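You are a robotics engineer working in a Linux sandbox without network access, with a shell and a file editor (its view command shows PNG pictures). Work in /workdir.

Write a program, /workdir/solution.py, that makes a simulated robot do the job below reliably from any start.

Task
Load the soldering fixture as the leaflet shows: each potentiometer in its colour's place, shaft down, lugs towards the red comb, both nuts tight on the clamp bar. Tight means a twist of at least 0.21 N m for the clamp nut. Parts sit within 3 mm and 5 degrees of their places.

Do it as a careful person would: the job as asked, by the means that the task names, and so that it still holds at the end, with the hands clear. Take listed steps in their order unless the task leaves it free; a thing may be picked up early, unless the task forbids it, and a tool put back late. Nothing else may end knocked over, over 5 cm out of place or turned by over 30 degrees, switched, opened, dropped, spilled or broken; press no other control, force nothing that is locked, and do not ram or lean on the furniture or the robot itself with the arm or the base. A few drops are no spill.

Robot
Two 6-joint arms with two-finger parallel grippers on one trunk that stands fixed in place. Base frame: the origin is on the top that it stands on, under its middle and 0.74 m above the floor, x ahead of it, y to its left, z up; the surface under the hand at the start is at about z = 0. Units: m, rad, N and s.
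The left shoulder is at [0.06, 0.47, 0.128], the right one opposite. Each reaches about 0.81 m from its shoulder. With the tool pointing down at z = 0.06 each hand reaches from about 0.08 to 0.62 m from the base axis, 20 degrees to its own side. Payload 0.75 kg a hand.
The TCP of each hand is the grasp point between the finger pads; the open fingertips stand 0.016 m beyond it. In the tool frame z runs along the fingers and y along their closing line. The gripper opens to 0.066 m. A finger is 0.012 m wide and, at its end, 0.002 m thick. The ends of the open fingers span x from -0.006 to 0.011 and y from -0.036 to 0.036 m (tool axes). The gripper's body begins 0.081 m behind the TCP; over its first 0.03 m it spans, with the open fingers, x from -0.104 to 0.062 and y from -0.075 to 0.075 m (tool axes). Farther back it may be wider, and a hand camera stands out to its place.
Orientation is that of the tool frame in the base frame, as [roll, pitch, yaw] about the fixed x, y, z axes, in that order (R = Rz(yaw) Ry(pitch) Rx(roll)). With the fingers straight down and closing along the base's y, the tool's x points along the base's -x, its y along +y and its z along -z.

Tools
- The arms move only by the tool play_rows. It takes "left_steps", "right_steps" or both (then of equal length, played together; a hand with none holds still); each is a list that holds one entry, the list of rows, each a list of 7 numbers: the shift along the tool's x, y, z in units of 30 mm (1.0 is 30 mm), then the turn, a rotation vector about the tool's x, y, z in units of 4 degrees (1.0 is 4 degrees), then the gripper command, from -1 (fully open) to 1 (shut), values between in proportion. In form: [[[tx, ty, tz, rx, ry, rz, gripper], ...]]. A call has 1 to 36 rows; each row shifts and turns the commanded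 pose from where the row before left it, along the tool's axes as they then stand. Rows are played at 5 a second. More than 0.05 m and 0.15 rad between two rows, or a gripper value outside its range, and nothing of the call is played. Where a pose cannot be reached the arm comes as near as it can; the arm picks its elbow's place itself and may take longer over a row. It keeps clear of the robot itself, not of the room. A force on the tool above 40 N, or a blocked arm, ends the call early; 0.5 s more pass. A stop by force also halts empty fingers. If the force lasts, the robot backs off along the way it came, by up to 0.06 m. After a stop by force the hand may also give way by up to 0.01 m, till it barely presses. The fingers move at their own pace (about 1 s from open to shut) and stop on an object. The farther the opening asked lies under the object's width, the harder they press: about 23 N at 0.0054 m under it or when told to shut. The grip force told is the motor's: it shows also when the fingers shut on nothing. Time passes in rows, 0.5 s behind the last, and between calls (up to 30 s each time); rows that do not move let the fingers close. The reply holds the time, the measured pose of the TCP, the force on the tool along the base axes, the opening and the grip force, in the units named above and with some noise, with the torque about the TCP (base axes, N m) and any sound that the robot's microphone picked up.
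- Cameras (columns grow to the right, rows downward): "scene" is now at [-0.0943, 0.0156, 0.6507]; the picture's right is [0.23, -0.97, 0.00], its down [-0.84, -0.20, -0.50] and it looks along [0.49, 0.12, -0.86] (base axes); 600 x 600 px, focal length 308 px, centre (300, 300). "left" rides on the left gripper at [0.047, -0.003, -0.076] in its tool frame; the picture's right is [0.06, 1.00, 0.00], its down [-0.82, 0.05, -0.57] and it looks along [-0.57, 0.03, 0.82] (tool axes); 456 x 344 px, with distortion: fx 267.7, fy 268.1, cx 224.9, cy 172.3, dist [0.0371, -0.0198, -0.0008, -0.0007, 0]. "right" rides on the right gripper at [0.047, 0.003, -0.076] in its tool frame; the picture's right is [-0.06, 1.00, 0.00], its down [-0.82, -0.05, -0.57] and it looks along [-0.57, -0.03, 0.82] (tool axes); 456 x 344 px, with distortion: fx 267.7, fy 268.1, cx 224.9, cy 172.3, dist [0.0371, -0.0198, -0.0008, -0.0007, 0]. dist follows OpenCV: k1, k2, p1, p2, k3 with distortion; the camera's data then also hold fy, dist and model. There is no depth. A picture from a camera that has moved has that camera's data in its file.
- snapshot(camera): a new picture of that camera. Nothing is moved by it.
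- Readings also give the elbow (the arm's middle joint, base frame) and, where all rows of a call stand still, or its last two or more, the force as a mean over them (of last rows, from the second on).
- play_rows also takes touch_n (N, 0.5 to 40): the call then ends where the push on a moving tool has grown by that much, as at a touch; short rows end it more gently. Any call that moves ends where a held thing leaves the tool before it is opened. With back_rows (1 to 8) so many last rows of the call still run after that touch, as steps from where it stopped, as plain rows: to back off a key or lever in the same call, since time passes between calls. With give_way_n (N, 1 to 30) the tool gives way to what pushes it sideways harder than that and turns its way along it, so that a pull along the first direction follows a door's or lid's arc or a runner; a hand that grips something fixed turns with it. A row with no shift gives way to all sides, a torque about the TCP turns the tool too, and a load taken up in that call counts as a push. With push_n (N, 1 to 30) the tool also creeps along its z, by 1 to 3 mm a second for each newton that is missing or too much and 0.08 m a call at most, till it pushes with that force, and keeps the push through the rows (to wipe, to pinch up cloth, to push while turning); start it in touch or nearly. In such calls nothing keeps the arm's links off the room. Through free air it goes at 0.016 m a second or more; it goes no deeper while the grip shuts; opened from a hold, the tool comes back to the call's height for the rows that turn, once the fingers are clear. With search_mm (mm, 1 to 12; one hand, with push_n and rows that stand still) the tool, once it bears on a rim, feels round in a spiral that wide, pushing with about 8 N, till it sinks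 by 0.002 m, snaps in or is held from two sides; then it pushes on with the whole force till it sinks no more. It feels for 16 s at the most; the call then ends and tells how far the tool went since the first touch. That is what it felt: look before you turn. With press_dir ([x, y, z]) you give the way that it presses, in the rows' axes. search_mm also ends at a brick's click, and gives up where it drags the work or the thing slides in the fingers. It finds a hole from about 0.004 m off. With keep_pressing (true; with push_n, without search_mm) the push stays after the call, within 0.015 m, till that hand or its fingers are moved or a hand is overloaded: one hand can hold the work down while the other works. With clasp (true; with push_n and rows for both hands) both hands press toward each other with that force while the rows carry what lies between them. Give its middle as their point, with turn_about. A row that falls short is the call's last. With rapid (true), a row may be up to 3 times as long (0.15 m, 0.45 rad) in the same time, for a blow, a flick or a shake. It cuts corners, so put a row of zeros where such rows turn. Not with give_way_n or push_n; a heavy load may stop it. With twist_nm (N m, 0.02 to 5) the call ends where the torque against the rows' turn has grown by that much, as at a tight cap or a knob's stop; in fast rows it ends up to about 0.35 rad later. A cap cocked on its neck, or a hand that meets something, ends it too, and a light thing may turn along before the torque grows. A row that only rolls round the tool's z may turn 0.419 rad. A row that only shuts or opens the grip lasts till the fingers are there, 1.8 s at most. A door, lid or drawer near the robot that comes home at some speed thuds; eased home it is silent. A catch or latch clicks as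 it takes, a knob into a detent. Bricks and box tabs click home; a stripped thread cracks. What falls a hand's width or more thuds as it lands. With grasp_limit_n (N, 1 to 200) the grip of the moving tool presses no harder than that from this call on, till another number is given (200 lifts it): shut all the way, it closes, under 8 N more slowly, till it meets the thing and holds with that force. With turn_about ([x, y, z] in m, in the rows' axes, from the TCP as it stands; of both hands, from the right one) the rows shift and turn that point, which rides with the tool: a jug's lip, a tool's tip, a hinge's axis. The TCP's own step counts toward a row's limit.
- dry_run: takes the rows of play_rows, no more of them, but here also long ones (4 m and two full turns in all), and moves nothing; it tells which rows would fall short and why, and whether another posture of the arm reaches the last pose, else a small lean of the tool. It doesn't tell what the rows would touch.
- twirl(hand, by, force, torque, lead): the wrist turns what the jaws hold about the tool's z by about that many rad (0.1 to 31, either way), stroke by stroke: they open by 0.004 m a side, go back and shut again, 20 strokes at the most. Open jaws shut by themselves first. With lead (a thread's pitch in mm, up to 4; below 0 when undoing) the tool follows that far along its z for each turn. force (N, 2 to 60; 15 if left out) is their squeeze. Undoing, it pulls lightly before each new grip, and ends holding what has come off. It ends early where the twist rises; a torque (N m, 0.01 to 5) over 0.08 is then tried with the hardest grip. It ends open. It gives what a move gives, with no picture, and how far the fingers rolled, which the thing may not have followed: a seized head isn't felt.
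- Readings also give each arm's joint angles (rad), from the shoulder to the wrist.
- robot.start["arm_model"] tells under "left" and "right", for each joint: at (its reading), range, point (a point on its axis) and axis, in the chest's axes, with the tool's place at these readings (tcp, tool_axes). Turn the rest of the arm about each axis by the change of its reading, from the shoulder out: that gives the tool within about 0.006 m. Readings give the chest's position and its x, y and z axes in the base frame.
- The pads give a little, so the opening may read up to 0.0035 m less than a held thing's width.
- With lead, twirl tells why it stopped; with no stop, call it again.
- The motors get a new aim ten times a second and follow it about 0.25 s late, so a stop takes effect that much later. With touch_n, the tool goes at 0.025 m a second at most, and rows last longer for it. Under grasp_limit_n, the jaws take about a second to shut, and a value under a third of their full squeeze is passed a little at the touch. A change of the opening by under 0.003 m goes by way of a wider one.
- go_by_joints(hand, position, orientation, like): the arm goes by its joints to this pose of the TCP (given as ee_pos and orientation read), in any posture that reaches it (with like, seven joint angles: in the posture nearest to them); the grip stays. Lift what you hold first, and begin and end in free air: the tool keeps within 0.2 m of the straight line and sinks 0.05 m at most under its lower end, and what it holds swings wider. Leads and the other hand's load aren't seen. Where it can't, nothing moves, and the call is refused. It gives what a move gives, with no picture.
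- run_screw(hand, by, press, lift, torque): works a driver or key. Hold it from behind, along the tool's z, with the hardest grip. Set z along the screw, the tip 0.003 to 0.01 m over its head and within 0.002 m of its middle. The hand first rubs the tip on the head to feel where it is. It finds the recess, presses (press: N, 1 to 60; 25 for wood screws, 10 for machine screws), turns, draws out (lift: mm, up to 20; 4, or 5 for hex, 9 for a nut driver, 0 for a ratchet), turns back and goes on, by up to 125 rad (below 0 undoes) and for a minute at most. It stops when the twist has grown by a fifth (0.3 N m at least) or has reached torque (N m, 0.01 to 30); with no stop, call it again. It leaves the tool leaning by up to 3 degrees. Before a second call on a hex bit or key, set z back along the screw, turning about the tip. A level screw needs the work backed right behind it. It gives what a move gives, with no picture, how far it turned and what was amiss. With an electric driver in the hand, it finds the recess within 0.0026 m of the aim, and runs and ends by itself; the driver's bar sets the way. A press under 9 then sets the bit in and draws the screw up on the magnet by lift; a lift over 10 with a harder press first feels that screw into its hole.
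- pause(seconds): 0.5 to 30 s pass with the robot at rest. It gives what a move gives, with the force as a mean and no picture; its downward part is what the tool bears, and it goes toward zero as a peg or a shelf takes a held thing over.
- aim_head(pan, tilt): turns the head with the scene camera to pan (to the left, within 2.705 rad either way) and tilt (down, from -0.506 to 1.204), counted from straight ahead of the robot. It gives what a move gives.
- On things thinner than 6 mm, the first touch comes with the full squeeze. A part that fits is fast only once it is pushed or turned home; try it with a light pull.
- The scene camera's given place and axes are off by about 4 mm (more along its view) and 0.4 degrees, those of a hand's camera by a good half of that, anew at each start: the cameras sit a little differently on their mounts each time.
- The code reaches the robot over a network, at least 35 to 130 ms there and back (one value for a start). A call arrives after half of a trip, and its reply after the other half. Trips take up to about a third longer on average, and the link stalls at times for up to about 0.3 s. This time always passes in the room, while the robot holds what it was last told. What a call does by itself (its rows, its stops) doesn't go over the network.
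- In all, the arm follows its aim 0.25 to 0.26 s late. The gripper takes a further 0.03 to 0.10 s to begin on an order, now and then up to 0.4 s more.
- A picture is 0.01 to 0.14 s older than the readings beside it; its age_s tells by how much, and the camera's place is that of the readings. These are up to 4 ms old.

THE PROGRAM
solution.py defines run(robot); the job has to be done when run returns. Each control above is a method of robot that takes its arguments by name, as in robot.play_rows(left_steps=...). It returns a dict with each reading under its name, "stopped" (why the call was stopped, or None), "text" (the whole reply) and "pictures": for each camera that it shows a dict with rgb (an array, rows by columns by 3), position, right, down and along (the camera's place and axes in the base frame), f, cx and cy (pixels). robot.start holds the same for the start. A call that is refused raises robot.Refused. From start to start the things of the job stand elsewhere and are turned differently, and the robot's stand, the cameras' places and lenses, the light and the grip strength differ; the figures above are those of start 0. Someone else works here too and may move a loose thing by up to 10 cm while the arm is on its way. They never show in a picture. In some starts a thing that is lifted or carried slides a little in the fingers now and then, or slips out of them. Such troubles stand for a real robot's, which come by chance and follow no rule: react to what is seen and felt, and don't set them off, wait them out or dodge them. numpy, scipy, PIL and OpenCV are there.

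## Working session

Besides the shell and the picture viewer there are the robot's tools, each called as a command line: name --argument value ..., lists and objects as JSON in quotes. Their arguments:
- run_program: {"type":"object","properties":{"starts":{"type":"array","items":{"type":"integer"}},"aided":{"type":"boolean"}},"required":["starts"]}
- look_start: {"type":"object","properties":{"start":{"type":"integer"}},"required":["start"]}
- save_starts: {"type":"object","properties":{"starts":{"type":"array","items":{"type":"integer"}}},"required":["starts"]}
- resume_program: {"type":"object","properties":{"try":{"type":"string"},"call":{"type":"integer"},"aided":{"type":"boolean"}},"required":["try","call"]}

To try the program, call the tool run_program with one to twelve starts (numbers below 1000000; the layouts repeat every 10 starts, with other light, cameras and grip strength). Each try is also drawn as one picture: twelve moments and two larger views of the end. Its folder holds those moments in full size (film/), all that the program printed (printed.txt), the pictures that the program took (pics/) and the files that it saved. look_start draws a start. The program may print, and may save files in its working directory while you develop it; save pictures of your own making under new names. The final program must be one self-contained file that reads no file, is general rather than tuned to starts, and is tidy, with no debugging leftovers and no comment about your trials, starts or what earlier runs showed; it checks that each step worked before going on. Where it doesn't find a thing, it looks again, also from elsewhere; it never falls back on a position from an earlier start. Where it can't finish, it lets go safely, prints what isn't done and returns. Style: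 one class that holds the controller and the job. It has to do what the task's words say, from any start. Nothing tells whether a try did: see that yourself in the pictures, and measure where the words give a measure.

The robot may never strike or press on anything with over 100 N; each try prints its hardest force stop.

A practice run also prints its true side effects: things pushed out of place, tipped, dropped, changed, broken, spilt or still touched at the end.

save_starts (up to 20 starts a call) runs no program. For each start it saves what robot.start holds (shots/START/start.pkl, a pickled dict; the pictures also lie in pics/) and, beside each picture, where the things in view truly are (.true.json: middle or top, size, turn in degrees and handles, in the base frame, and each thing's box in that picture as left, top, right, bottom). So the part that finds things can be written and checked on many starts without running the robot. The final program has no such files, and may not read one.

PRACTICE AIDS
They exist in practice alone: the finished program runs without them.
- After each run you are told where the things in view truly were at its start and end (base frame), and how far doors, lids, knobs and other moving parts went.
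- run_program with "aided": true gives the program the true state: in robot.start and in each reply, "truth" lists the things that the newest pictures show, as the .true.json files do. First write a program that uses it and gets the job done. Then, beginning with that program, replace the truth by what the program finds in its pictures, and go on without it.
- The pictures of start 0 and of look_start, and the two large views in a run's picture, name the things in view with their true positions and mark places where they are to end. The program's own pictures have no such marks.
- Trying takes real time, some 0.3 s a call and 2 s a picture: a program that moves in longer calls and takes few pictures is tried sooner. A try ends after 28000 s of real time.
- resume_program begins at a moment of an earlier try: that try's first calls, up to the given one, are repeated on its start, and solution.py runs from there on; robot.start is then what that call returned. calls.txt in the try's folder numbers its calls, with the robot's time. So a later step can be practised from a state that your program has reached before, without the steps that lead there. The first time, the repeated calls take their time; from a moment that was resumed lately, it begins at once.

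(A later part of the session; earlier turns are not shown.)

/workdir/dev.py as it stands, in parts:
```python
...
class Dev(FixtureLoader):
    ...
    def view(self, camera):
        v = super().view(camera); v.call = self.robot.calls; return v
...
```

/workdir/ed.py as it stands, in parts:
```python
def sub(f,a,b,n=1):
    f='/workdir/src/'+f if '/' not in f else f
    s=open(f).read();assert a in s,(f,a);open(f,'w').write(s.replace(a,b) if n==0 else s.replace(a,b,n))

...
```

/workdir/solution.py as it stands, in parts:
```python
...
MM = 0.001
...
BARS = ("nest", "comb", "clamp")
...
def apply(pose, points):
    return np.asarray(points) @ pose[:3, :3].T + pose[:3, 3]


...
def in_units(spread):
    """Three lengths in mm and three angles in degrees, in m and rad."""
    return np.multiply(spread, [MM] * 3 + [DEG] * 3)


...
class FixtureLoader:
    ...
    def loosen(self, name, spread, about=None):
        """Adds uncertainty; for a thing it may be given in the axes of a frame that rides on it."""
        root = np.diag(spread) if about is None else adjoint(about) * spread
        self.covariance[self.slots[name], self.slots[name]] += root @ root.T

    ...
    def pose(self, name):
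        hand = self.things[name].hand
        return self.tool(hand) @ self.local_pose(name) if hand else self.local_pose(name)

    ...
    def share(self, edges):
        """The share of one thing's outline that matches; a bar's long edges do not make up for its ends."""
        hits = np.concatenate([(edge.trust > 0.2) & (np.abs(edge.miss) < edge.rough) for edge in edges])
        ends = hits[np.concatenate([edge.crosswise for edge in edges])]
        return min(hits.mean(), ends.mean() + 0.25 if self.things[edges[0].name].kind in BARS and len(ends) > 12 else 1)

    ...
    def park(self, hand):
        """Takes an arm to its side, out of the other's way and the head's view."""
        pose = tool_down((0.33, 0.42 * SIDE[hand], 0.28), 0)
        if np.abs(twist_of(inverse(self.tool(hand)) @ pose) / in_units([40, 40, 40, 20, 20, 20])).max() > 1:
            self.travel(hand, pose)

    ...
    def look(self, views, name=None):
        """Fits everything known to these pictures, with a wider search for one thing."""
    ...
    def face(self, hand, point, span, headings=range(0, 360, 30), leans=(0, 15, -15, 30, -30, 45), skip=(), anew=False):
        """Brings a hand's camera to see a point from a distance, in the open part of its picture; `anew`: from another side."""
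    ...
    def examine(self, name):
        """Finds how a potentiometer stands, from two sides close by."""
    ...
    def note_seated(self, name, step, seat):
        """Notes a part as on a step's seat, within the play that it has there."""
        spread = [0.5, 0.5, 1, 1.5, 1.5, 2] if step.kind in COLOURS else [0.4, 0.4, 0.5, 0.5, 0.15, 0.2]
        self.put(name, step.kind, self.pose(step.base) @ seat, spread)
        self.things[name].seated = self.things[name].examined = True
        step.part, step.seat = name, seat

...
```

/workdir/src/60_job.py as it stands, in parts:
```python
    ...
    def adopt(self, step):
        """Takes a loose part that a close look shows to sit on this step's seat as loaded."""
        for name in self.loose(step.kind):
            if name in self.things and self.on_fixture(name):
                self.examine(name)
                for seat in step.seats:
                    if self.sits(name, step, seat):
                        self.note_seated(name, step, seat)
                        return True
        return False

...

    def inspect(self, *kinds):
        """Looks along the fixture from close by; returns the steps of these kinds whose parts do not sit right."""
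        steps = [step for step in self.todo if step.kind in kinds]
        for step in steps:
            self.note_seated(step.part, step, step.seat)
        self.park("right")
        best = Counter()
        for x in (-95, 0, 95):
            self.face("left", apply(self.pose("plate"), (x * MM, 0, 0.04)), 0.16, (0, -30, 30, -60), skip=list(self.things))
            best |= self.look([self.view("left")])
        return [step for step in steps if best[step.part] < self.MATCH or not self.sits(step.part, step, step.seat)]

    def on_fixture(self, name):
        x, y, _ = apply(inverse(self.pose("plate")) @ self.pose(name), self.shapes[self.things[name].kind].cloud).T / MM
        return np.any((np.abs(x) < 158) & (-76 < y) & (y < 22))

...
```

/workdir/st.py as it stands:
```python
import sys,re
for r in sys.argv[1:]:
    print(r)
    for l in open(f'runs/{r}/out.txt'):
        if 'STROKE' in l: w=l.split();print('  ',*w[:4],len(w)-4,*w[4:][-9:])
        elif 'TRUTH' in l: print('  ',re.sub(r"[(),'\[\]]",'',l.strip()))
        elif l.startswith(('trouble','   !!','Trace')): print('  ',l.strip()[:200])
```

```bash
cd /workdir && cp -r src src_038 && cat ed.py && python - <<'E'
from ed import *
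sub('src/60_job.py','''            if name in self.things and self.on_fixture(name):
                self.examine(name)
                for seat''','''            if name in self.things and self.on_fixture(name):
                if name in BARS:
                    self.loosen(name, in_units([1.5, 1.5, 3, 3, 1, 0.5]))
                    self.look_along(name)
                else:
                    self.examine(name)
                for seat''')
sub('src/60_job.py','''    def inspect(self, *kinds):
        """Looks along the fixture from close by; returns the steps of these kinds whose parts do not sit right."""
        steps = [step for step in self.todo if step.kind in kinds]
        for step in steps:
            self.note_seated(step.part, step, step.seat)
        self.park("right")
        best = Counter()
        for x in (-95, 0, 95):
            self.face("left", apply(self.pose("plate"), (x * MM, 0, 0.04)), 0.16, (0, -30, 30, -60), skip=list(self.things))
            best |= self.look([self.view("left")])
        return''','''    def look_along(self, name=None):
        """Looks along the fixture from close by; returns each thing's best matching share."""
        self.park("right")
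        best = Counter()
        for x in (-95, 0, 95):
            self.face("left", apply(self.pose("plate"), (x * MM, 0, 0.04)), 0.16, (0, -30, 30, -60), skip=list(self.things))
            best |= self.look([self.view("left")], name)
        return best

    def inspect(self, *kinds):
        """The steps of these kinds whose parts, seen from close by, do not sit right."""
        steps = [step for step in self.todo if step.kind in kinds]
        for step in steps:
            self.note_seated(step.part, step, step.seat)
        best = self.look_along()
        return''')
E
python build.py dev.py full.py && grep -n "def look_along" solution.py
```

```text
def sub(f,a,b,n=1):
    f='/workdir/src/'+f if '/' not in f else f
    s=open(f).read();assert a in s,(f,a);open(f,'w').write(s.replace(a,b) if n==0 else s.replace(a,b,n))

def cut(f,a,b,new):
    f='/workdir/src/'+f;s=open(f).read();i=s.index(a);j=s.index(b,i) if b else len(s);open(f,'w').write(s[:i]+new+s[j:])
1964:    def look_along(self, name=None):
```

run_program --starts '[41,42,43,44,45,46,47,48,49,50]'

```text
start 41: the program ran to its end; ended at 1092 s after 707 calls; force stops 0; side effects: none; picture: runs/039_start41/film.png
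truly, at the start (base frame, m): nest bar middle [0.224, -0.045, 0.013], turned 4.0 degrees; clamp bar middle [0.252, -0.11, 0.007], turned 0.0 degrees; lead comb middle [0.315, -0.159, 0.014], turned -4.0 degrees; green potentiometer middle [0.193, 0.241, 0.016], turned -79.0 degrees; green potentiometer middle [0.412, 0.235, 0.016], turned -93.0 degrees; blue potentiometer middle [0.292, 0.531, 0.016], turned 51.0 degrees; green potentiometer middle [0.197, 0.316, 0.016], turned 99.0 degrees; blue potentiometer middle [0.348, 0.576, 0.016], turned -82.0 degrees; blue potentiometer middle [0.154, 0.377, 0.016], turned 43.0 degrees; green potentiometer middle [0.199, 0.165, 0.016], turned -40.0 degrees; blue potentiometer middle [0.377, 0.332, 0.016], turned -28.0 degrees; clamp nut middle [0.375, 0.018, 0.008], turned -26.0 degrees; clamp nut middle [0.364, 0.128, 0.008], turned 135.0 degrees; thumb nut middle [0.403, -0.418, 0.008], turned 90.0 degrees; thumb nut middle [0.338, -0.418, 0.008], turned 90.0 degrees; spacer middle [0.273, -0.418, 0.017], turned 90.0 degrees
truly, at the end (base frame, m): nest bar middle [0.299, 0.18, 0.025], turned -90.0 degrees; clamp bar middle [0.299, 0.18, 0.053], turned -90.0 degrees; lead comb middle [0.233, 0.18, 0.026], turned -90.0 degrees; green potentiometer middle [0.293, 0.258, 0.03], turned -90.0 degrees; green potentiometer middle [0.293, 0.102, 0.03], turned -90.0 degrees; blue potentiometer middle [0.293, 0.134, 0.03], turned -90.0 degrees; blue potentiometer middle [0.293, 0.071, 0.03], turned -90.0 degrees; blue potentiometer middle [0.293, 0.164, 0.03], turned -90.0 degrees; blue potentiometer middle [0.293, 0.226, 0.03], turned -90.0 degrees; clamp nut middle [0.298, 0.038, 0.067], turned 135.0 degrees; clamp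 nut middle [0.298, 0.322, 0.067], turned -134.0 degrees; potentiometer rack middle [0.288, 0.455, 0.012], turned -90.0 degrees; spacer middle [0.273, -0.418, 0.017], turned 90.0 degrees; thumb nut middle [0.338, -0.418, 0.008], turned 90.0 degrees; dimmer board middle [0.308, -0.315, 0.029], turned 0.0 degrees; thumb nut middle [0.403, -0.418, 0.008], turned 90.0 degrees
The fixture is loaded and both nuts are tight.

start 42: the program ran to its end; ended at 472 s after 262 calls; force stops 0; side effects: none; picture: runs/039_start42/film.png
truly, at the start (base frame, m): nest bar middle [0.404, -0.125, 0.013], turned 0.0 degrees; clamp bar middle [0.349, -0.182, 0.007], turned -5.0 degrees; lead comb middle [0.341, -0.265, 0.014], turned 169.0 degrees; green potentiometer middle [0.335, 0.329, 0.016], turned -86.0 degrees; green potentiometer middle [0.197, 0.544, 0.016], turned -38.0 degrees; blue potentiometer middle [0.44, 0.184, 0.016], turned 149.0 degrees; green potentiometer middle [0.451, 0.461, 0.016], turned 59.0 degrees; blue potentiometer middle [0.162, 0.268, 0.016], turned 48.0 degrees; blue potentiometer middle [0.092, 0.336, 0.016], turned 16.0 degrees; green potentiometer middle [0.19, 0.143, 0.016], turned -56.0 degrees; blue potentiometer middle [0.43, 0.312, 0.016], turned 55.0 degrees; clamp nut middle [0.327, -0.067, 0.008], turned -106.0 degrees; clamp nut middle [0.395, 0.02, 0.008], turned -21.0 degrees; potentiometer rack middle [0.288, 0.405, 0.012], turned -90.0 degrees; diode box middle [0.553, 0.528, 0.021], turned -92.0 degrees; cable tie box middle [0.643, 0.423, 0.021], turned -89.0 degrees
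truly, at the end (base frame, m): nest bar middle [0.298, 0.13, 0.025], turned -90.0 degrees; clamp bar middle [0.349, -0.182, 0.007], turned -5.0 degrees; lead comb middle [0.233, 0.13, 0.026], turned 90.0 degrees; green potentiometer middle [0.292, 0.208, 0.03], turned -90.0 degrees; green potentiometer middle [0.169, 0.576, 0.008], turned -47.0 degrees; blue potentiometer middle [0.44, 0.184, 0.016], turned 149.0 degrees; green potentiometer middle [0.292, 0.145, 0.03], turned -90.0 degrees; blue potentiometer middle [0.162, 0.268, 0.016], turned 48.0 degrees; blue potentiometer middle [0.092, 0.336, 0.016], turned 16.0 degrees; green potentiometer middle [0.293, 0.238, 0.03], turned -90.0 degrees; blue potentiometer middle [0.43, 0.312, 0.016], turned 55.0 degrees; clamp nut middle [0.327, -0.067, 0.008], turned -106.0 degrees; clamp nut middle [0.395, 0.02, 0.008], turned -21.0 degrees; potentiometer rack middle [0.288, 0.405, 0.012], turned -90.0 degrees; dimmer board middle [0.308, -0.365, 0.029], turned 0.0 degrees; spacer middle [0.273, -0.468, 0.017], turned 90.0 degrees
trouble: the left arm stopped: stopped in row 1 (left hand): the held thing left the tool; the commanded pose
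trouble: the left camera has no clear view
trouble: the left camera has no clear view
trouble: the left camera has no clear view
trouble: the left camera has no clear view
trouble: the left camera has no clear view
trouble: the left camera has no clear view
trouble: the left camera has no clear view
trouble: the left camera has no clear view
trouble: the left camera has no clear view
Not done: the green potentiometer for place 7, the blue potentiometer for place 3, the blue potentiometer for

start 43: the program ran to its end; ended at 1055 s after 560 calls; force stops 0; side effects: none; picture: runs/039_start43/film.png
truly, at the start (base frame, m): nest bar middle [0.194, -0.091, 0.013], turned -179.0 degrees; clamp bar middle [0.132, -0.176, 0.007], turned -3.0 degrees; lead comb middle [0.291, -0.245, 0.014], turned 3.0 degrees; green potentiometer middle [0.552, 0.407, 0.016], turned 24.0 degrees; green potentiometer middle [0.308, 0.35, 0.02], turned 99.0 degrees; blue potentiometer middle [0.129, 0.078, 0.016], turned -98.0 degrees; green potentiometer middle [0.357, 0.516, 0.016], turned 78.0 degrees; blue potentiometer middle [0.381, 0.218, 0.016], turned -108.0 degrees; blue potentiometer middle [0.28, 0.299, 0.02], turned -148.0 degrees; green potentiometer middle [0.342, 0.291, 0.016], turned -17.0 degrees; blue potentiometer middle [0.133, 0.307, 0.016], turned 105.0 degrees; clamp nut middle [0.419, 0.29, 0.008], turned 19.0 degrees; clamp nut middle [0.399, -0.055, 0.008], turned 60.0 degrees; thumb nut middle [0.403, -0.468, 0.008], turned 90.0 degrees; thumb nut middle [0.338, -0.468, 0.008], turned 90.0 degrees; spacer middle [0.273, -0.468, 0.017], turned 90.0 degrees
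truly, at the end (base frame, m): nest bar middle [0.299, 0.129, 0.025], turned -90.0 degrees; clamp bar middle [0.066, 0.105, 0.007], turned -70.0 degrees; lead comb middle [0.233, 0.13, 0.026], turned -90.0 degrees; green potentiometer middle [0.293, 0.144, 0.03], turned -89.0 degrees; green potentiometer middle [0.103, 0.429, 0.014], turned -133.0 degrees; blue potentiometer middle [0.129, 0.078, 0.016], turned -98.0 degrees; green potentiometer middle [0.292, 0.207, 0.03], turned -90.0 degrees; blue potentiometer middle [0.381, 0.218, 0.016], turned -108.0 degrees; blue potentiometer middle [0.12, 0.164, 0.016], turned -89.0 degrees; green potentiometer middle [0.292, 0.237, 0.03], turned -90.0 degrees; blue potentiometer middle [0.139, 0.361, 0.016], turned -40.0 degrees; clamp nut middle [0.419, 0.29, 0.008], turned 19.0 degrees; clamp nut middle [0.399, -0.055, 0.008], turned 60.0 degrees; dimmer board middle [0.308, -0.365, 0.029], turned 0.0 degrees; spacer middle [0.273, -0.468, 0.017], turned 90.0 degrees; potentiometer rack middle [0.288, 0.405, 0.012], turned -90.0 degrees
trouble: the fingers did not shut on the green part
trouble: a potentiometer was not where it had been seen
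trouble: the green part has been moved
trouble: no loose green part is in sight
trouble: no loose green part is in sight
trouble: no loose green part is in sight
trouble: no loose green part is in sight
trouble: no loose green part is in sight
trouble: no loose green part is in sight
trouble: no loose green part is in sight
trouble: no loose green part is in sight
trouble: no loose green part is in sight
trouble: no loose green part is in sight
Not done: the green potentiometer for place 7, the blue potentiometer for place 3, the blue potentiometer for

start 44: the program ran to its end; ended at 1367 s after 846 calls; force stops 0; side effects: none; picture: runs/039_start44/film.png
truly, at the start (base frame, m): nest bar middle [0.339, -0.12, 0.013], turned 2.0 degrees; clamp bar middle [0.272, -0.066, 0.007], turned 2.0 degrees; lead comb middle [0.306, -0.244, 0.014], turned 12.0 degrees; green potentiometer middle [0.344, 0.346, 0.016], turned -176.0 degrees; green potentiometer middle [0.191, 0.301, 0.016], turned 46.0 degrees; blue potentiometer middle [0.255, 0.105, 0.016], turned 8.0 degrees; green potentiometer middle [0.439, 0.493, 0.016], turned 122.0 degrees; blue potentiometer middle [0.323, 0.327, 0.016], turned -72.0 degrees; blue potentiometer middle [0.445, 0.282, 0.016], turned -66.0 degrees; green potentiometer middle [0.432, 0.229, 0.016], turned -100.0 degrees; blue potentiometer middle [0.472, 0.125, 0.016], turned -5.0 degrees; clamp nut middle [0.423, 0.097, 0.008], turned 33.0 degrees; clamp nut middle [0.17, 0.2, 0.008], turned -111.0 degrees; thumb nut middle [0.388, -0.468, 0.008], turned 90.0 degrees; spacer middle [0.323, -0.468, 0.017], turned 90.0 degrees; thumb nut middle [0.453, -0.468, 0.008], turned 90.0 degrees
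truly, at the end (base frame, m): nest bar middle [0.349, 0.13, 0.025], turned -90.0 degrees; clamp bar middle [0.349, 0.129, 0.053], turned -90.0 degrees; lead comb middle [0.283, 0.13, 0.026], turned -90.0 degrees; green potentiometer middle [0.343, 0.238, 0.03], turned -90.0 degrees; green potentiometer middle [0.343, 0.207, 0.03], turned -90.0 degrees; blue potentiometer middle [0.343, 0.176, 0.03], turned -90.0 degrees; green potentiometer middle [0.343, 0.052, 0.03], turned -90.0 degrees; blue potentiometer middle [0.342, 0.021, 0.03], turned -90.0 degrees; blue potentiometer middle [0.343, 0.084, 0.03], turned -90.0 degrees; blue potentiometer middle [0.342, 0.114, 0.03], turned -90.0 degrees; clamp nut middle [0.348, 0.272, 0.067], turned -157.0 degrees; clamp nut middle [0.348, -0.012, 0.067], turned 76.0 degrees; dimmer board middle [0.358, -0.365, 0.029], turned 0.0 degrees; spacer middle [0.323, -0.468, 0.017], turned 90.0 degrees; potentiometer rack middle [0.285, 0.447, 0.012], turned -70.0 degrees; spacer middle [0.258, -0.468, 0.017], turned 90.0 degrees
trouble: the green part has been moved
The fixture is loaded and both nuts are tight.

start 45: the program ran to its end; ended at 1318 s after 816 calls; force stops 0; side effects: none; picture: runs/039_start45/film.png
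truly, at the start (base frame, m): nest bar middle [0.321, -0.101, 0.013], turned -3.0 degrees; clamp bar middle [0.33, -0.146, 0.007], turned -180.0 degrees; lead comb middle [0.36, -0.234, 0.014], turned 24.0 degrees; green potentiometer middle [0.179, 0.236, 0.016], turned -158.0 degrees; green potentiometer middle [0.341, 0.518, 0.016], turned -62.0 degrees; blue potentiometer middle [0.448, 0.172, 0.016], turned 20.0 degrees; green potentiometer middle [0.349, 0.308, 0.016], turned 143.0 degrees; blue potentiometer middle [0.173, 0.3, 0.016], turned -22.0 degrees; blue potentiometer middle [0.476, 0.366, 0.016], turned 170.0 degrees; green potentiometer middle [0.387, 0.034, 0.016], turned -58.0 degrees; blue potentiometer middle [0.399, 0.113, 0.016], turned -57.0 degrees; clamp nut middle [0.168, 0.129, 0.008], turned -9.0 degrees; clamp nut middle [0.471, 0.062, 0.008], turned -13.0 degrees; potentiometer rack middle [0.338, 0.405, 0.012], turned -90.0 degrees; fixture leaflet middle [0.626, 0.146, 0.133], turned -91.0 degrees; dimmer board middle [0.358, -0.365, 0.029], turned 0.0 degrees
truly, at the end (base frame, m): nest bar middle [0.349, 0.129, 0.025], turned -90.0 degrees; clamp bar middle [0.349, 0.13, 0.053], turned 90.0 degrees; lead comb middle [0.283, 0.131, 0.026], turned -90.0 degrees; green potentiometer middle [0.342, 0.238, 0.03], turned -90.0 degrees; green potentiometer middle [0.343, 0.052, 0.03], turned -90.0 degrees; blue potentiometer middle [0.342, 0.083, 0.03], turned -90.0 degrees; blue potentiometer middle [0.342, 0.021, 0.03], turned -90.0 degrees; green potentiometer middle [0.343, 0.207, 0.03], turned -90.0 degrees; blue potentiometer middle [0.343, 0.176, 0.03], turned -90.0 degrees; clamp nut middle [0.348, -0.012, 0.067], turned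 171.0 degrees; clamp nut middle [0.348, 0.272, 0.067], turned 160.0 degrees; potentiometer rack middle [0.338, 0.405, 0.012], turned -90.0 degrees; spacer middle [0.323, -0.468, 0.017], turned 90.0 degrees; dimmer board middle [0.358, -0.365, 0.029], turned 0.0 degrees; spacer middle [0.258, -0.468, 0.017], turned 90.0 degrees; thumb nut middle [0.388, -0.468, 0.008], turned 90.0 degrees
trouble: a potentiometer was not where it had been seen
trouble: the green part has shifted in the fingers
The fixture is loaded and both nuts are tight.

start 46: the program ran to its end; ended at 232 s after 114 calls; force stops 0; side effects: none; picture: runs/039_start46/film.png
truly, at the start (base frame, m): nest bar middle [0.308, -0.072, 0.013], turned 7.0 degrees; clamp bar middle [0.323, -0.139, 0.007], turned 2.0 degrees; lead comb middle [0.287, -0.215, 0.014], turned -1.0 degrees; green potentiometer middle [0.451, 0.31, 0.016], turned 15.0 degrees; green potentiometer middle [0.097, 0.157, 0.016], turned 153.0 degrees; blue potentiometer middle [0.167, 0.332, 0.016], turned -28.0 degrees; green potentiometer middle [0.441, 0.019, 0.016], turned 0.0 degrees; blue potentiometer middle [0.396, 0.321, 0.016], turned 41.0 degrees; green potentiometer middle [0.447, 0.199, 0.016], turned 35.0 degrees; blue potentiometer middle [0.242, 0.496, 0.016], turned 176.0 degrees; clamp nut middle [0.433, 0.094, 0.008], turned -96.0 degrees; clamp nut middle [0.198, 0.16, 0.008], turned 136.0 degrees; potentiometer rack middle [0.338, 0.405, 0.012], turned -90.0 degrees; fixture leaflet middle [0.598, 0.134, 0.133], turned -87.0 degrees; dimmer board middle [0.358, -0.365, 0.029], turned 0.0 degrees; rivet box middle [0.606, -0.257, 0.021], turned -89.0 degrees
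truly, at the end (base frame, m): nest bar middle [0.308, -0.072, 0.013], turned 7.0 degrees; clamp bar middle [0.323, -0.139, 0.007], turned 2.0 degrees; lead comb middle [0.287, -0.215, 0.014], turned -1.0 degrees; green potentiometer middle [0.451, 0.31, 0.016], turned 15.0 degrees; green potentiometer middle [0.097, 0.157, 0.016], turned 153.0 degrees; blue potentiometer middle [0.167, 0.332, 0.016], turned -28.0 degrees; green potentiometer middle [0.441, 0.019, 0.016], turned 0.0 degrees; blue potentiometer middle [0.396, 0.321, 0.016], turned 41.0 degrees; green potentiometer middle [0.447, 0.199, 0.016], turned 35.0 degrees; blue potentiometer middle [0.242, 0.496, 0.016], turned 176.0 degrees; clamp nut middle [0.433, 0.094, 0.008], turned -96.0 degrees; clamp nut middle [0.198, 0.16, 0.008], turned 136.0 degrees; potentiometer rack middle [0.338, 0.405, 0.012], turned -90.0 degrees; dimmer board middle [0.358, -0.365, 0.029], turned 0.0 degrees; spacer middle [0.323, -0.468, 0.017], turned 90.0 degrees; spacer middle [0.258, -0.468, 0.017], turned 90.0 degrees
trouble: no hand can move the nest part
trouble: no hand can move the nest part
trouble: no hand can move the nest part
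trouble: no hand can move the nest part
trouble: no hand can move the nest part
trouble: no hand can move the nest part
trouble: no hand can move the nest part
trouble: no hand can move the nest part
trouble: no hand can move the nest part
trouble: no hand can move the nest part
Not done: the nest bar, the comb, the green potentiometer for place 1, the green potentiometer for place 2, th

start 47: the program ran to its end; ended at 1271 s after 730 calls; force stops 0; side effects: none; picture: runs/039_start47/film.png
truly, at the start (base frame, m): nest bar middle [0.306, -0.049, 0.013], turned -6.0 degrees; clamp bar middle [0.36, -0.114, 0.007], turned -2.0 degrees; lead comb middle [0.367, -0.156, 0.014], turned 1.0 degrees; green potentiometer middle [0.437, 0.322, 0.016], turned 146.0 degrees; green potentiometer middle [0.193, 0.469, 0.016], turned -24.0 degrees; blue potentiometer middle [0.492, 0.278, 0.016], turned 9.0 degrees; green potentiometer middle [0.227, 0.565, 0.016], turned 143.0 degrees; blue potentiometer middle [0.462, 0.448, 0.016], turned 77.0 degrees; blue potentiometer middle [0.47, 0.191, 0.016], turned -147.0 degrees; green potentiometer middle [0.166, 0.33, 0.016], turned 102.0 degrees; blue potentiometer middle [0.507, 0.511, 0.016], turned 135.0 degrees; clamp nut middle [0.15, 0.171, 0.008], turned 57.0 degrees; clamp nut middle [0.365, -0.223, 0.008], turned 153.0 degrees; thumb nut middle [0.388, -0.418, 0.008], turned 90.0 degrees; spacer middle [0.323, -0.418, 0.017], turned 90.0 degrees; thumb nut middle [0.453, -0.418, 0.008], turned 90.0 degrees
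truly, at the end (base frame, m): nest bar middle [0.349, 0.18, 0.025], turned -90.0 degrees; clamp bar middle [0.349, 0.18, 0.053], turned -90.0 degrees; lead comb middle [0.283, 0.18, 0.026], turned -90.0 degrees; green potentiometer middle [0.343, 0.102, 0.03], turned -90.0 degrees; blue potentiometer middle [0.343, 0.134, 0.03], turned -90.0 degrees; blue potentiometer middle [0.343, 0.072, 0.03], turned -90.0 degrees; clamp nut middle [0.348, 0.322, 0.067], turned -116.0 degrees; clamp nut middle [0.348, 0.038, 0.067], turned -39.0 degrees; spacer middle [0.323, -0.418, 0.017], turned 90.0 degrees; potentiometer rack middle [0.338, 0.455, 0.012], turned -90.0 degrees; spacer middle [0.258, -0.418, 0.017], turned 90.0 degrees; thumb nut middle [0.388, -0.418, 0.008], turned 90.0 degrees; dimmer board middle [0.358, -0.315, 0.029], turned 0.0 degrees; thumb nut middle [0.453, -0.418, 0.008], turned 90.0 degrees; dimmer case middle [0.293, -0.61, 0.032], turned -90.0 degrees; dimmer panel middle [0.448, -0.61, 0.024], turned -90.0 degrees
trouble: the nest part has been moved
trouble: a potentiometer was not where it had been seen
The fixture is loaded and both nuts are tight.

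start 48: the program ran to its end; ended at 1113 s after 698 calls; force stops 0; side effects: none; picture: runs/039_start48/film.png
truly, at the start (base frame, m): nest bar middle [0.263, -0.116, 0.013], turned -1.0 degrees; clamp bar middle [0.293, -0.173, 0.007], turned 4.0 degrees; lead comb middle [0.341, -0.227, 0.014], turned -178.0 degrees; green potentiometer middle [0.1, 0.209, 0.016], turned -79.0 degrees; green potentiometer middle [0.316, 0.497, 0.016], turned 124.0 degrees; blue potentiometer middle [0.416, 0.293, 0.016], turned 110.0 degrees; green potentiometer middle [0.428, 0.186, 0.016], turned -167.0 degrees; blue potentiometer middle [0.175, 0.152, 0.016], turned -172.0 degrees; blue potentiometer middle [0.435, 0.429, 0.016], turned 26.0 degrees; green potentiometer middle [0.367, 0.313, 0.016], turned -60.0 degrees; blue potentiometer middle [0.414, 0.038, 0.016], turned -50.0 degrees; clamp nut middle [0.156, 0.296, 0.008], turned 12.0 degrees; clamp nut middle [0.159, 0.001, 0.008], turned 83.0 degrees; potentiometer rack middle [0.288, 0.405, 0.012], turned -90.0 degrees; diode box middle [0.553, 0.528, 0.021], turned -92.0 degrees; fixture leaflet middle [0.582, 0.13, 0.133], turned -90.0 degrees
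truly, at the end (base frame, m): nest bar middle [0.298, 0.13, 0.025], turned -90.0 degrees; clamp bar middle [0.299, 0.131, 0.053], turned 90.0 degrees; lead comb middle [0.233, 0.13, 0.026], turned 90.0 degrees; green potentiometer middle [0.292, 0.052, 0.03], turned -90.0 degrees; blue potentiometer middle [0.293, 0.083, 0.03], turned -90.0 degrees; green potentiometer middle [0.292, 0.145, 0.03], turned -90.0 degrees; blue potentiometer middle [0.293, 0.114, 0.03], turned -90.0 degrees; blue potentiometer middle [0.293, 0.021, 0.03], turned -90.0 degrees; clamp nut middle [0.298, -0.012, 0.067], turned 32.0 degrees; clamp nut middle [0.298, 0.272, 0.067], turned -153.0 degrees; dimmer board middle [0.308, -0.365, 0.029], turned 0.0 degrees; potentiometer rack middle [0.288, 0.405, 0.012], turned -90.0 degrees; spacer middle [0.273, -0.468, 0.017], turned 90.0 degrees; thumb nut middle [0.338, -0.468, 0.008], turned 90.0 degrees; thumb nut middle [0.403, -0.468, 0.008], turned 90.0 degrees; spacer middle [0.208, -0.468, 0.017], turned 90.0 degrees
The fixture is loaded and both nuts are tight.

start 49: the program ran to its end; ended at 1268 s after 758 calls; force stops 0; side effects: none; picture: runs/039_start49/film.png
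truly, at the start (base frame, m): nest bar middle [0.259, -0.085, 0.013], turned -12.0 degrees; clamp bar middle [0.244, -0.18, 0.007], turned -8.0 degrees; lead comb middle [0.285, -0.262, 0.014], turned -2.0 degrees; green potentiometer middle [0.254, 0.522, 0.016], turned 112.0 degrees; green potentiometer middle [0.556, 0.381, 0.016], turned -153.0 degrees; blue potentiometer middle [0.417, 0.258, 0.016], turned -105.0 degrees; green potentiometer middle [0.4, 0.188, 0.016], turned 15.0 degrees; blue potentiometer middle [0.31, 0.472, 0.016], turned -8.0 degrees; blue potentiometer middle [0.164, 0.118, 0.016], turned 121.0 degrees; green potentiometer middle [0.409, 0.496, 0.016], turned 20.0 degrees; blue potentiometer middle [0.461, 0.257, 0.016], turned -18.0 degrees; clamp nut middle [0.455, 0.322, 0.008], turned -88.0 degrees; clamp nut middle [0.472, 0.104, 0.008], turned -176.0 degrees; thumb nut middle [0.388, -0.468, 0.008], turned 90.0 degrees; spacer middle [0.323, -0.468, 0.017], turned 90.0 degrees; thumb nut middle [0.453, -0.468, 0.008], turned 90.0 degrees
truly, at the end (base frame, m): nest bar middle [0.349, 0.13, 0.025], turned -90.0 degrees; clamp bar middle [0.349, 0.13, 0.053], turned 90.0 degrees; lead comb middle [0.283, 0.13, 0.026], turned -90.0 degrees; green potentiometer middle [0.342, 0.052, 0.03], turned -90.0 degrees; green potentiometer middle [0.343, 0.207, 0.03], turned -90.0 degrees; blue potentiometer middle [0.343, 0.114, 0.03], turned -90.0 degrees; green potentiometer middle [0.342, 0.238, 0.03], turned -90.0 degrees; blue potentiometer middle [0.343, 0.022, 0.03], turned -91.0 degrees; blue potentiometer middle [0.343, 0.176, 0.03], turned -90.0 degrees; green potentiometer middle [0.343, 0.145, 0.03], turned -90.0 degrees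; blue potentiometer middle [0.343, 0.084, 0.03], turned -90.0 degrees; clamp nut middle [0.348, -0.012, 0.067], turned 43.0 degrees; clamp nut middle [0.348, 0.272, 0.067], turned -83.0 degrees; potentiometer rack middle [0.338, 0.405, 0.012], turned -90.0 degrees; spacer middle [0.323, -0.468, 0.017], turned 90.0 degrees; dimmer board middle [0.358, -0.365, 0.029], turned 0.0 degrees
trouble: the left arm stopped: stopped in row 1 (left hand): the held thing left the tool; the commanded pose
trouble: a potentiometer was not where it had been seen
trouble: the left arm stopped: stopped in row 16 (left hand): the held thing left the tool; the commanded pose
The fixture is loaded and both nuts are tight.

start 50: the program ran to its end; ended at 1112 s after 712 calls; force stops 0; side effects: none; picture: runs/039_start50/film.png
truly, at the start (base frame, m): nest bar middle [0.205, -0.105, 0.013], turned -4.0 degrees; clamp bar middle [0.225, -0.197, 0.007], turned 13.0 degrees; lead comb middle [0.294, -0.278, 0.014], turned -177.0 degrees; green potentiometer middle [0.141, 0.342, 0.016], turned 21.0 degrees; green potentiometer middle [0.395, 0.313, 0.016], turned 61.0 degrees; blue potentiometer middle [0.352, 0.523, 0.016], turned 94.0 degrees; green potentiometer middle [0.389, 0.175, 0.016], turned 38.0 degrees; blue potentiometer middle [0.44, 0.332, 0.016], turned -13.0 degrees; blue potentiometer middle [0.343, 0.28, 0.016], turned 44.0 degrees; green potentiometer middle [0.247, 0.542, 0.016], turned 86.0 degrees; blue potentiometer middle [0.157, 0.233, 0.016], turned -151.0 degrees; clamp nut middle [0.138, 0.082, 0.008], turned 68.0 degrees; clamp nut middle [0.377, 0.122, 0.008], turned 94.0 degrees; thumb nut middle [0.403, -0.468, 0.008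], turned 90.0 degrees; thumb nut middle [0.338, -0.468, 0.008], turned 90.0 degrees; spacer middle [0.273, -0.468, 0.017], turned 90.0 degrees
truly, at the end (base frame, m): nest bar middle [0.298, 0.129, 0.025], turned -90.0 degrees; clamp bar middle [0.298, 0.129, 0.053], turned 90.0 degrees; lead comb middle [0.233, 0.13, 0.026], turned 90.0 degrees; blue potentiometer middle [0.293, 0.021, 0.03], turned -90.0 degrees; blue potentiometer middle [0.292, 0.083, 0.03], turned -90.0 degrees; green potentiometer middle [0.292, 0.052, 0.03], turned -90.0 degrees; clamp nut middle [0.298, -0.012, 0.067], turned -58.0 degrees; clamp nut middle [0.298, 0.272, 0.067], turned -154.0 degrees; dimmer board middle [0.308, -0.365, 0.029], turned 0.0 degrees; potentiometer rack middle [0.288, 0.405, 0.012], turned -90.0 degrees; spacer middle [0.273, -0.468, 0.017], turned 90.0 degrees; thumb nut middle [0.338, -0.468, 0.008], turned 90.0 degrees; thumb nut middle [0.403, -0.468, 0.008], turned 90.0 degrees; spacer middle [0.208, -0.468, 0.017], turned 90.0 degrees; eyelet box middle [0.558, -0.373, 0.028], turned -94.0 degrees; diode box middle [0.553, 0.528, 0.021], turned -92.0 degrees
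The fixture is loaded and both nuts are tight.
```

```bash
cd /workdir && python st.py 039_start41 039_start44 039_start45 039_start47 039_start48 039_start49 039_start50 | grep -v "trouble" | cut -c1-150 | awk '/^039/{print; next} {a[NR]=$0; print}' | grep -E "^039|True" ; cat story.py; cat cpl.py
```

```text
039_start41
   [613 978s] STROKE True 21 0.02/27.0 0.04/27.0 0.04/27.0 0.06/27.0 0.13/27.0 0.18/27.0 0.20/27.0 0.33/27.0 0.47/27.0
   [675 1044s] STROKE True 18 0.19/28.9 0.22/28.9 0.24/28.9 0.28/28.9 0.27/28.9 0.26/28.9 0.31/28.9 0.22/27.0 0.57/27.4
   [685 1058s] STROKE True 1 0.43/27.0
   [696 1076s] STROKE True 1 0.60/28.5
039_start44
   [741 1242s] STROKE True 2 0.33/26.8 0.44/26.8
   [808 1312s] STROKE True 16 0.12/26.8 0.13/26.8 0.16/26.8 0.17/26.8 0.16/26.8 0.22/26.8 0.19/26.8 0.21/26.8 0.60/27.0
   [822 1330s] STROKE True 3 0.16/28.6 0.18/27.0 0.69/27.3
   [836 1351s] STROKE True 2 0.22/26.8 0.64/27.3
039_start45
   [716 1201s] STROKE True 2 0.40/26.8 0.58/26.9
   [782 1268s] STROKE True 17 0.16/27.6 0.15/27.6 0.23/27.6 0.19/27.6 0.24/27.6 0.21/27.6 0.24/27.6 0.27/27.6 0.45/28.5
   [794 1283s] STROKE True 3 0.15/28.4 0.40/26.8 0.58/28.2
   [806 1302s] STROKE True 2 0.22/26.9 0.59/27.6
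039_start47
   [632 1149s] STROKE True 21 0.05/27.0 0.05/27.0 0.06/27.0 0.09/27.0 0.14/27.0 0.20/27.0 0.26/27.0 0.33/27.0 0.52/27.0
   [694 1218s] STROKE True 17 0.19/27.0 0.22/27.0 0.25/26.7 0.24/26.7 0.23/26.7 0.22/26.7 0.26/26.7 0.27/26.7 0.56/27.0
   [707 1235s] STROKE True 2 0.36/27.0 0.53/28.1
   [720 1256s] STROKE True 3 0.28/28.9 0.15/27.0 0.57/27.8
039_start48
   [591 990s] STROKE True 15 0.07/26.7 0.09/26.7 0.10/26.7 0.11/26.7 0.05/26.7 0.13/26.7 0.18/26.7 0.30/26.7 0.45/27.0
   [654 1056s] STROKE True 19 0.02/26.7 0.04/26.7 0.04/26.7 0.05/26.7 0.03/26.7 0.13/26.7 0.24/26.7 0.38/26.7 0.51/27.0
   [678 1082s] STROKE True 13 0.14/26.7 0.14/26.7 0.16/26.7 0.21/26.7 0.22/26.7 0.23/26.7 0.27/26.7 0.32/26.7 0.36/27.0
   [688 1096s] STROKE True 1 0.50/27.0
039_start49
   [668 1154s] STROKE True 5 0.17/26.8 0.22/26.8 0.29/26.8 0.35/26.8 0.50/27.0
   [726 1217s] STROKE True 17 0.12/26.8 0.17/26.8 0.19/26.8 0.21/26.8 0.16/26.8 0.17/26.8 0.20/26.8 0.27/26.8 0.46/26.8
   [736 1232s] STROKE True 2 0.11/27.2 0.50/27.4
   [747 1251s] STROKE True 3 0.31/29.0 -0.02/27.7 0.56/27.0
039_start50
   [614 999s] STROKE True 14 0.07/27.0 0.03/27.0 0.05/27.0 0.04/27.0 0.01/27.0 0.10/26.9 0.22/26.9 0.30/26.9 0.48/26.9
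   [680 1064s] STROKE True 22 0.06/28.8 0.06/28.8 0.09/28.8 0.17/28.8 0.26/28.8 0.25/28.8 0.22/28.5 0.32/26.9 0.45/26.9
   [691 1080s] STROKE True 2 0.37/26.9 0.43/26.9
   [702 1097s] STROKE True 1 0.56/26.9
import glob,sys,re,ast,numpy as np
from scipy.spatial.transform import Rotation as R
for run in sys.argv[1:]:
    print('==',run);known={}
    for l in open((glob.glob(f'runs/{run}/out.txt')+[f'runs/{run}/printed.txt'])[0]):
        h=l.split(']')[0]+']'
        if 'SURVEY' in l:
            d=ast.literal_eval(l.split('SURVEY ')[1]);ch=[]
            for n,p in d.items():
                if known and (n not in known or np.hypot(*np.subtract(p,known[n])[:2])>12): ch.append(f"{n} {known.get(n,['new'])[:2]}->{p[:2]}")
                known[n]=p
            for n in list(known):
                if n not in d: ch.append(f'{n} gone {known.pop(n)[:2]}')
            if ch: print(h,'  ; '.join(ch).replace('.0',''))
        elif ' identify ' in l:
            w=l.split('identify ')[1].split();v=np.array(w[3:],float);t=np.degrees(np.arccos(R.from_rotvec(np.radians(v[3:])).as_matrix()[2,2]));n=' '.join(w[:2])
            if t>10 or w[2]=='False': print(h,'identify',n,w[2],v[:3].round(),'tilt',round(t))
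            known[n]=v[:3].round().tolist()
        elif ' SITS ' in l and 'True' in l: known.pop(l.split('SITS ')[1].split(' True')[0],0)
        elif ' plan ' in l and 'spot' in l:
            n=re.search(r'plan (\w+( \d+)?) -?\d+\.\d\d',l).group(1);known[n]=[round(float(x)) for x in l.split('spot ')[1].split()[:3]]
        elif l.startswith(('trouble','FAULT','Not done','The fix','Traceback')) or '!!' in l: print('   ',l.strip()[:130])
import pickle,sys,glob,numpy as np
from types import SimpleNamespace
src=''.join(open(f).read() for f in sorted(glob.glob('/workdir/src/[0-9]*.py')))
open('/workdir/built.py','w').write(src)
exec(compile(src,'/workdir/built.py','exec'))
np.set_printoptions(precision=2,suppress=True,linewidth=200)
def mm(T):
    t=twist_of(T);return ' '.join(f'{v:.1f}' for v in np.r_[t[:3]*1e3,t[3:]/DEG])
def load(run,cp):
    start,calls,d=pickle.load(open(glob.glob(f'/workdir/runs/{run}/cp_{cp}.pkl')[0],'rb'))
    L=FixtureLoader(SimpleNamespace(start=start));d.pop("tries",0);d.__setitem__("setbacks",[]) if isinstance(d["setbacks"],int) else 0;L.__dict__.update(d);return L
```

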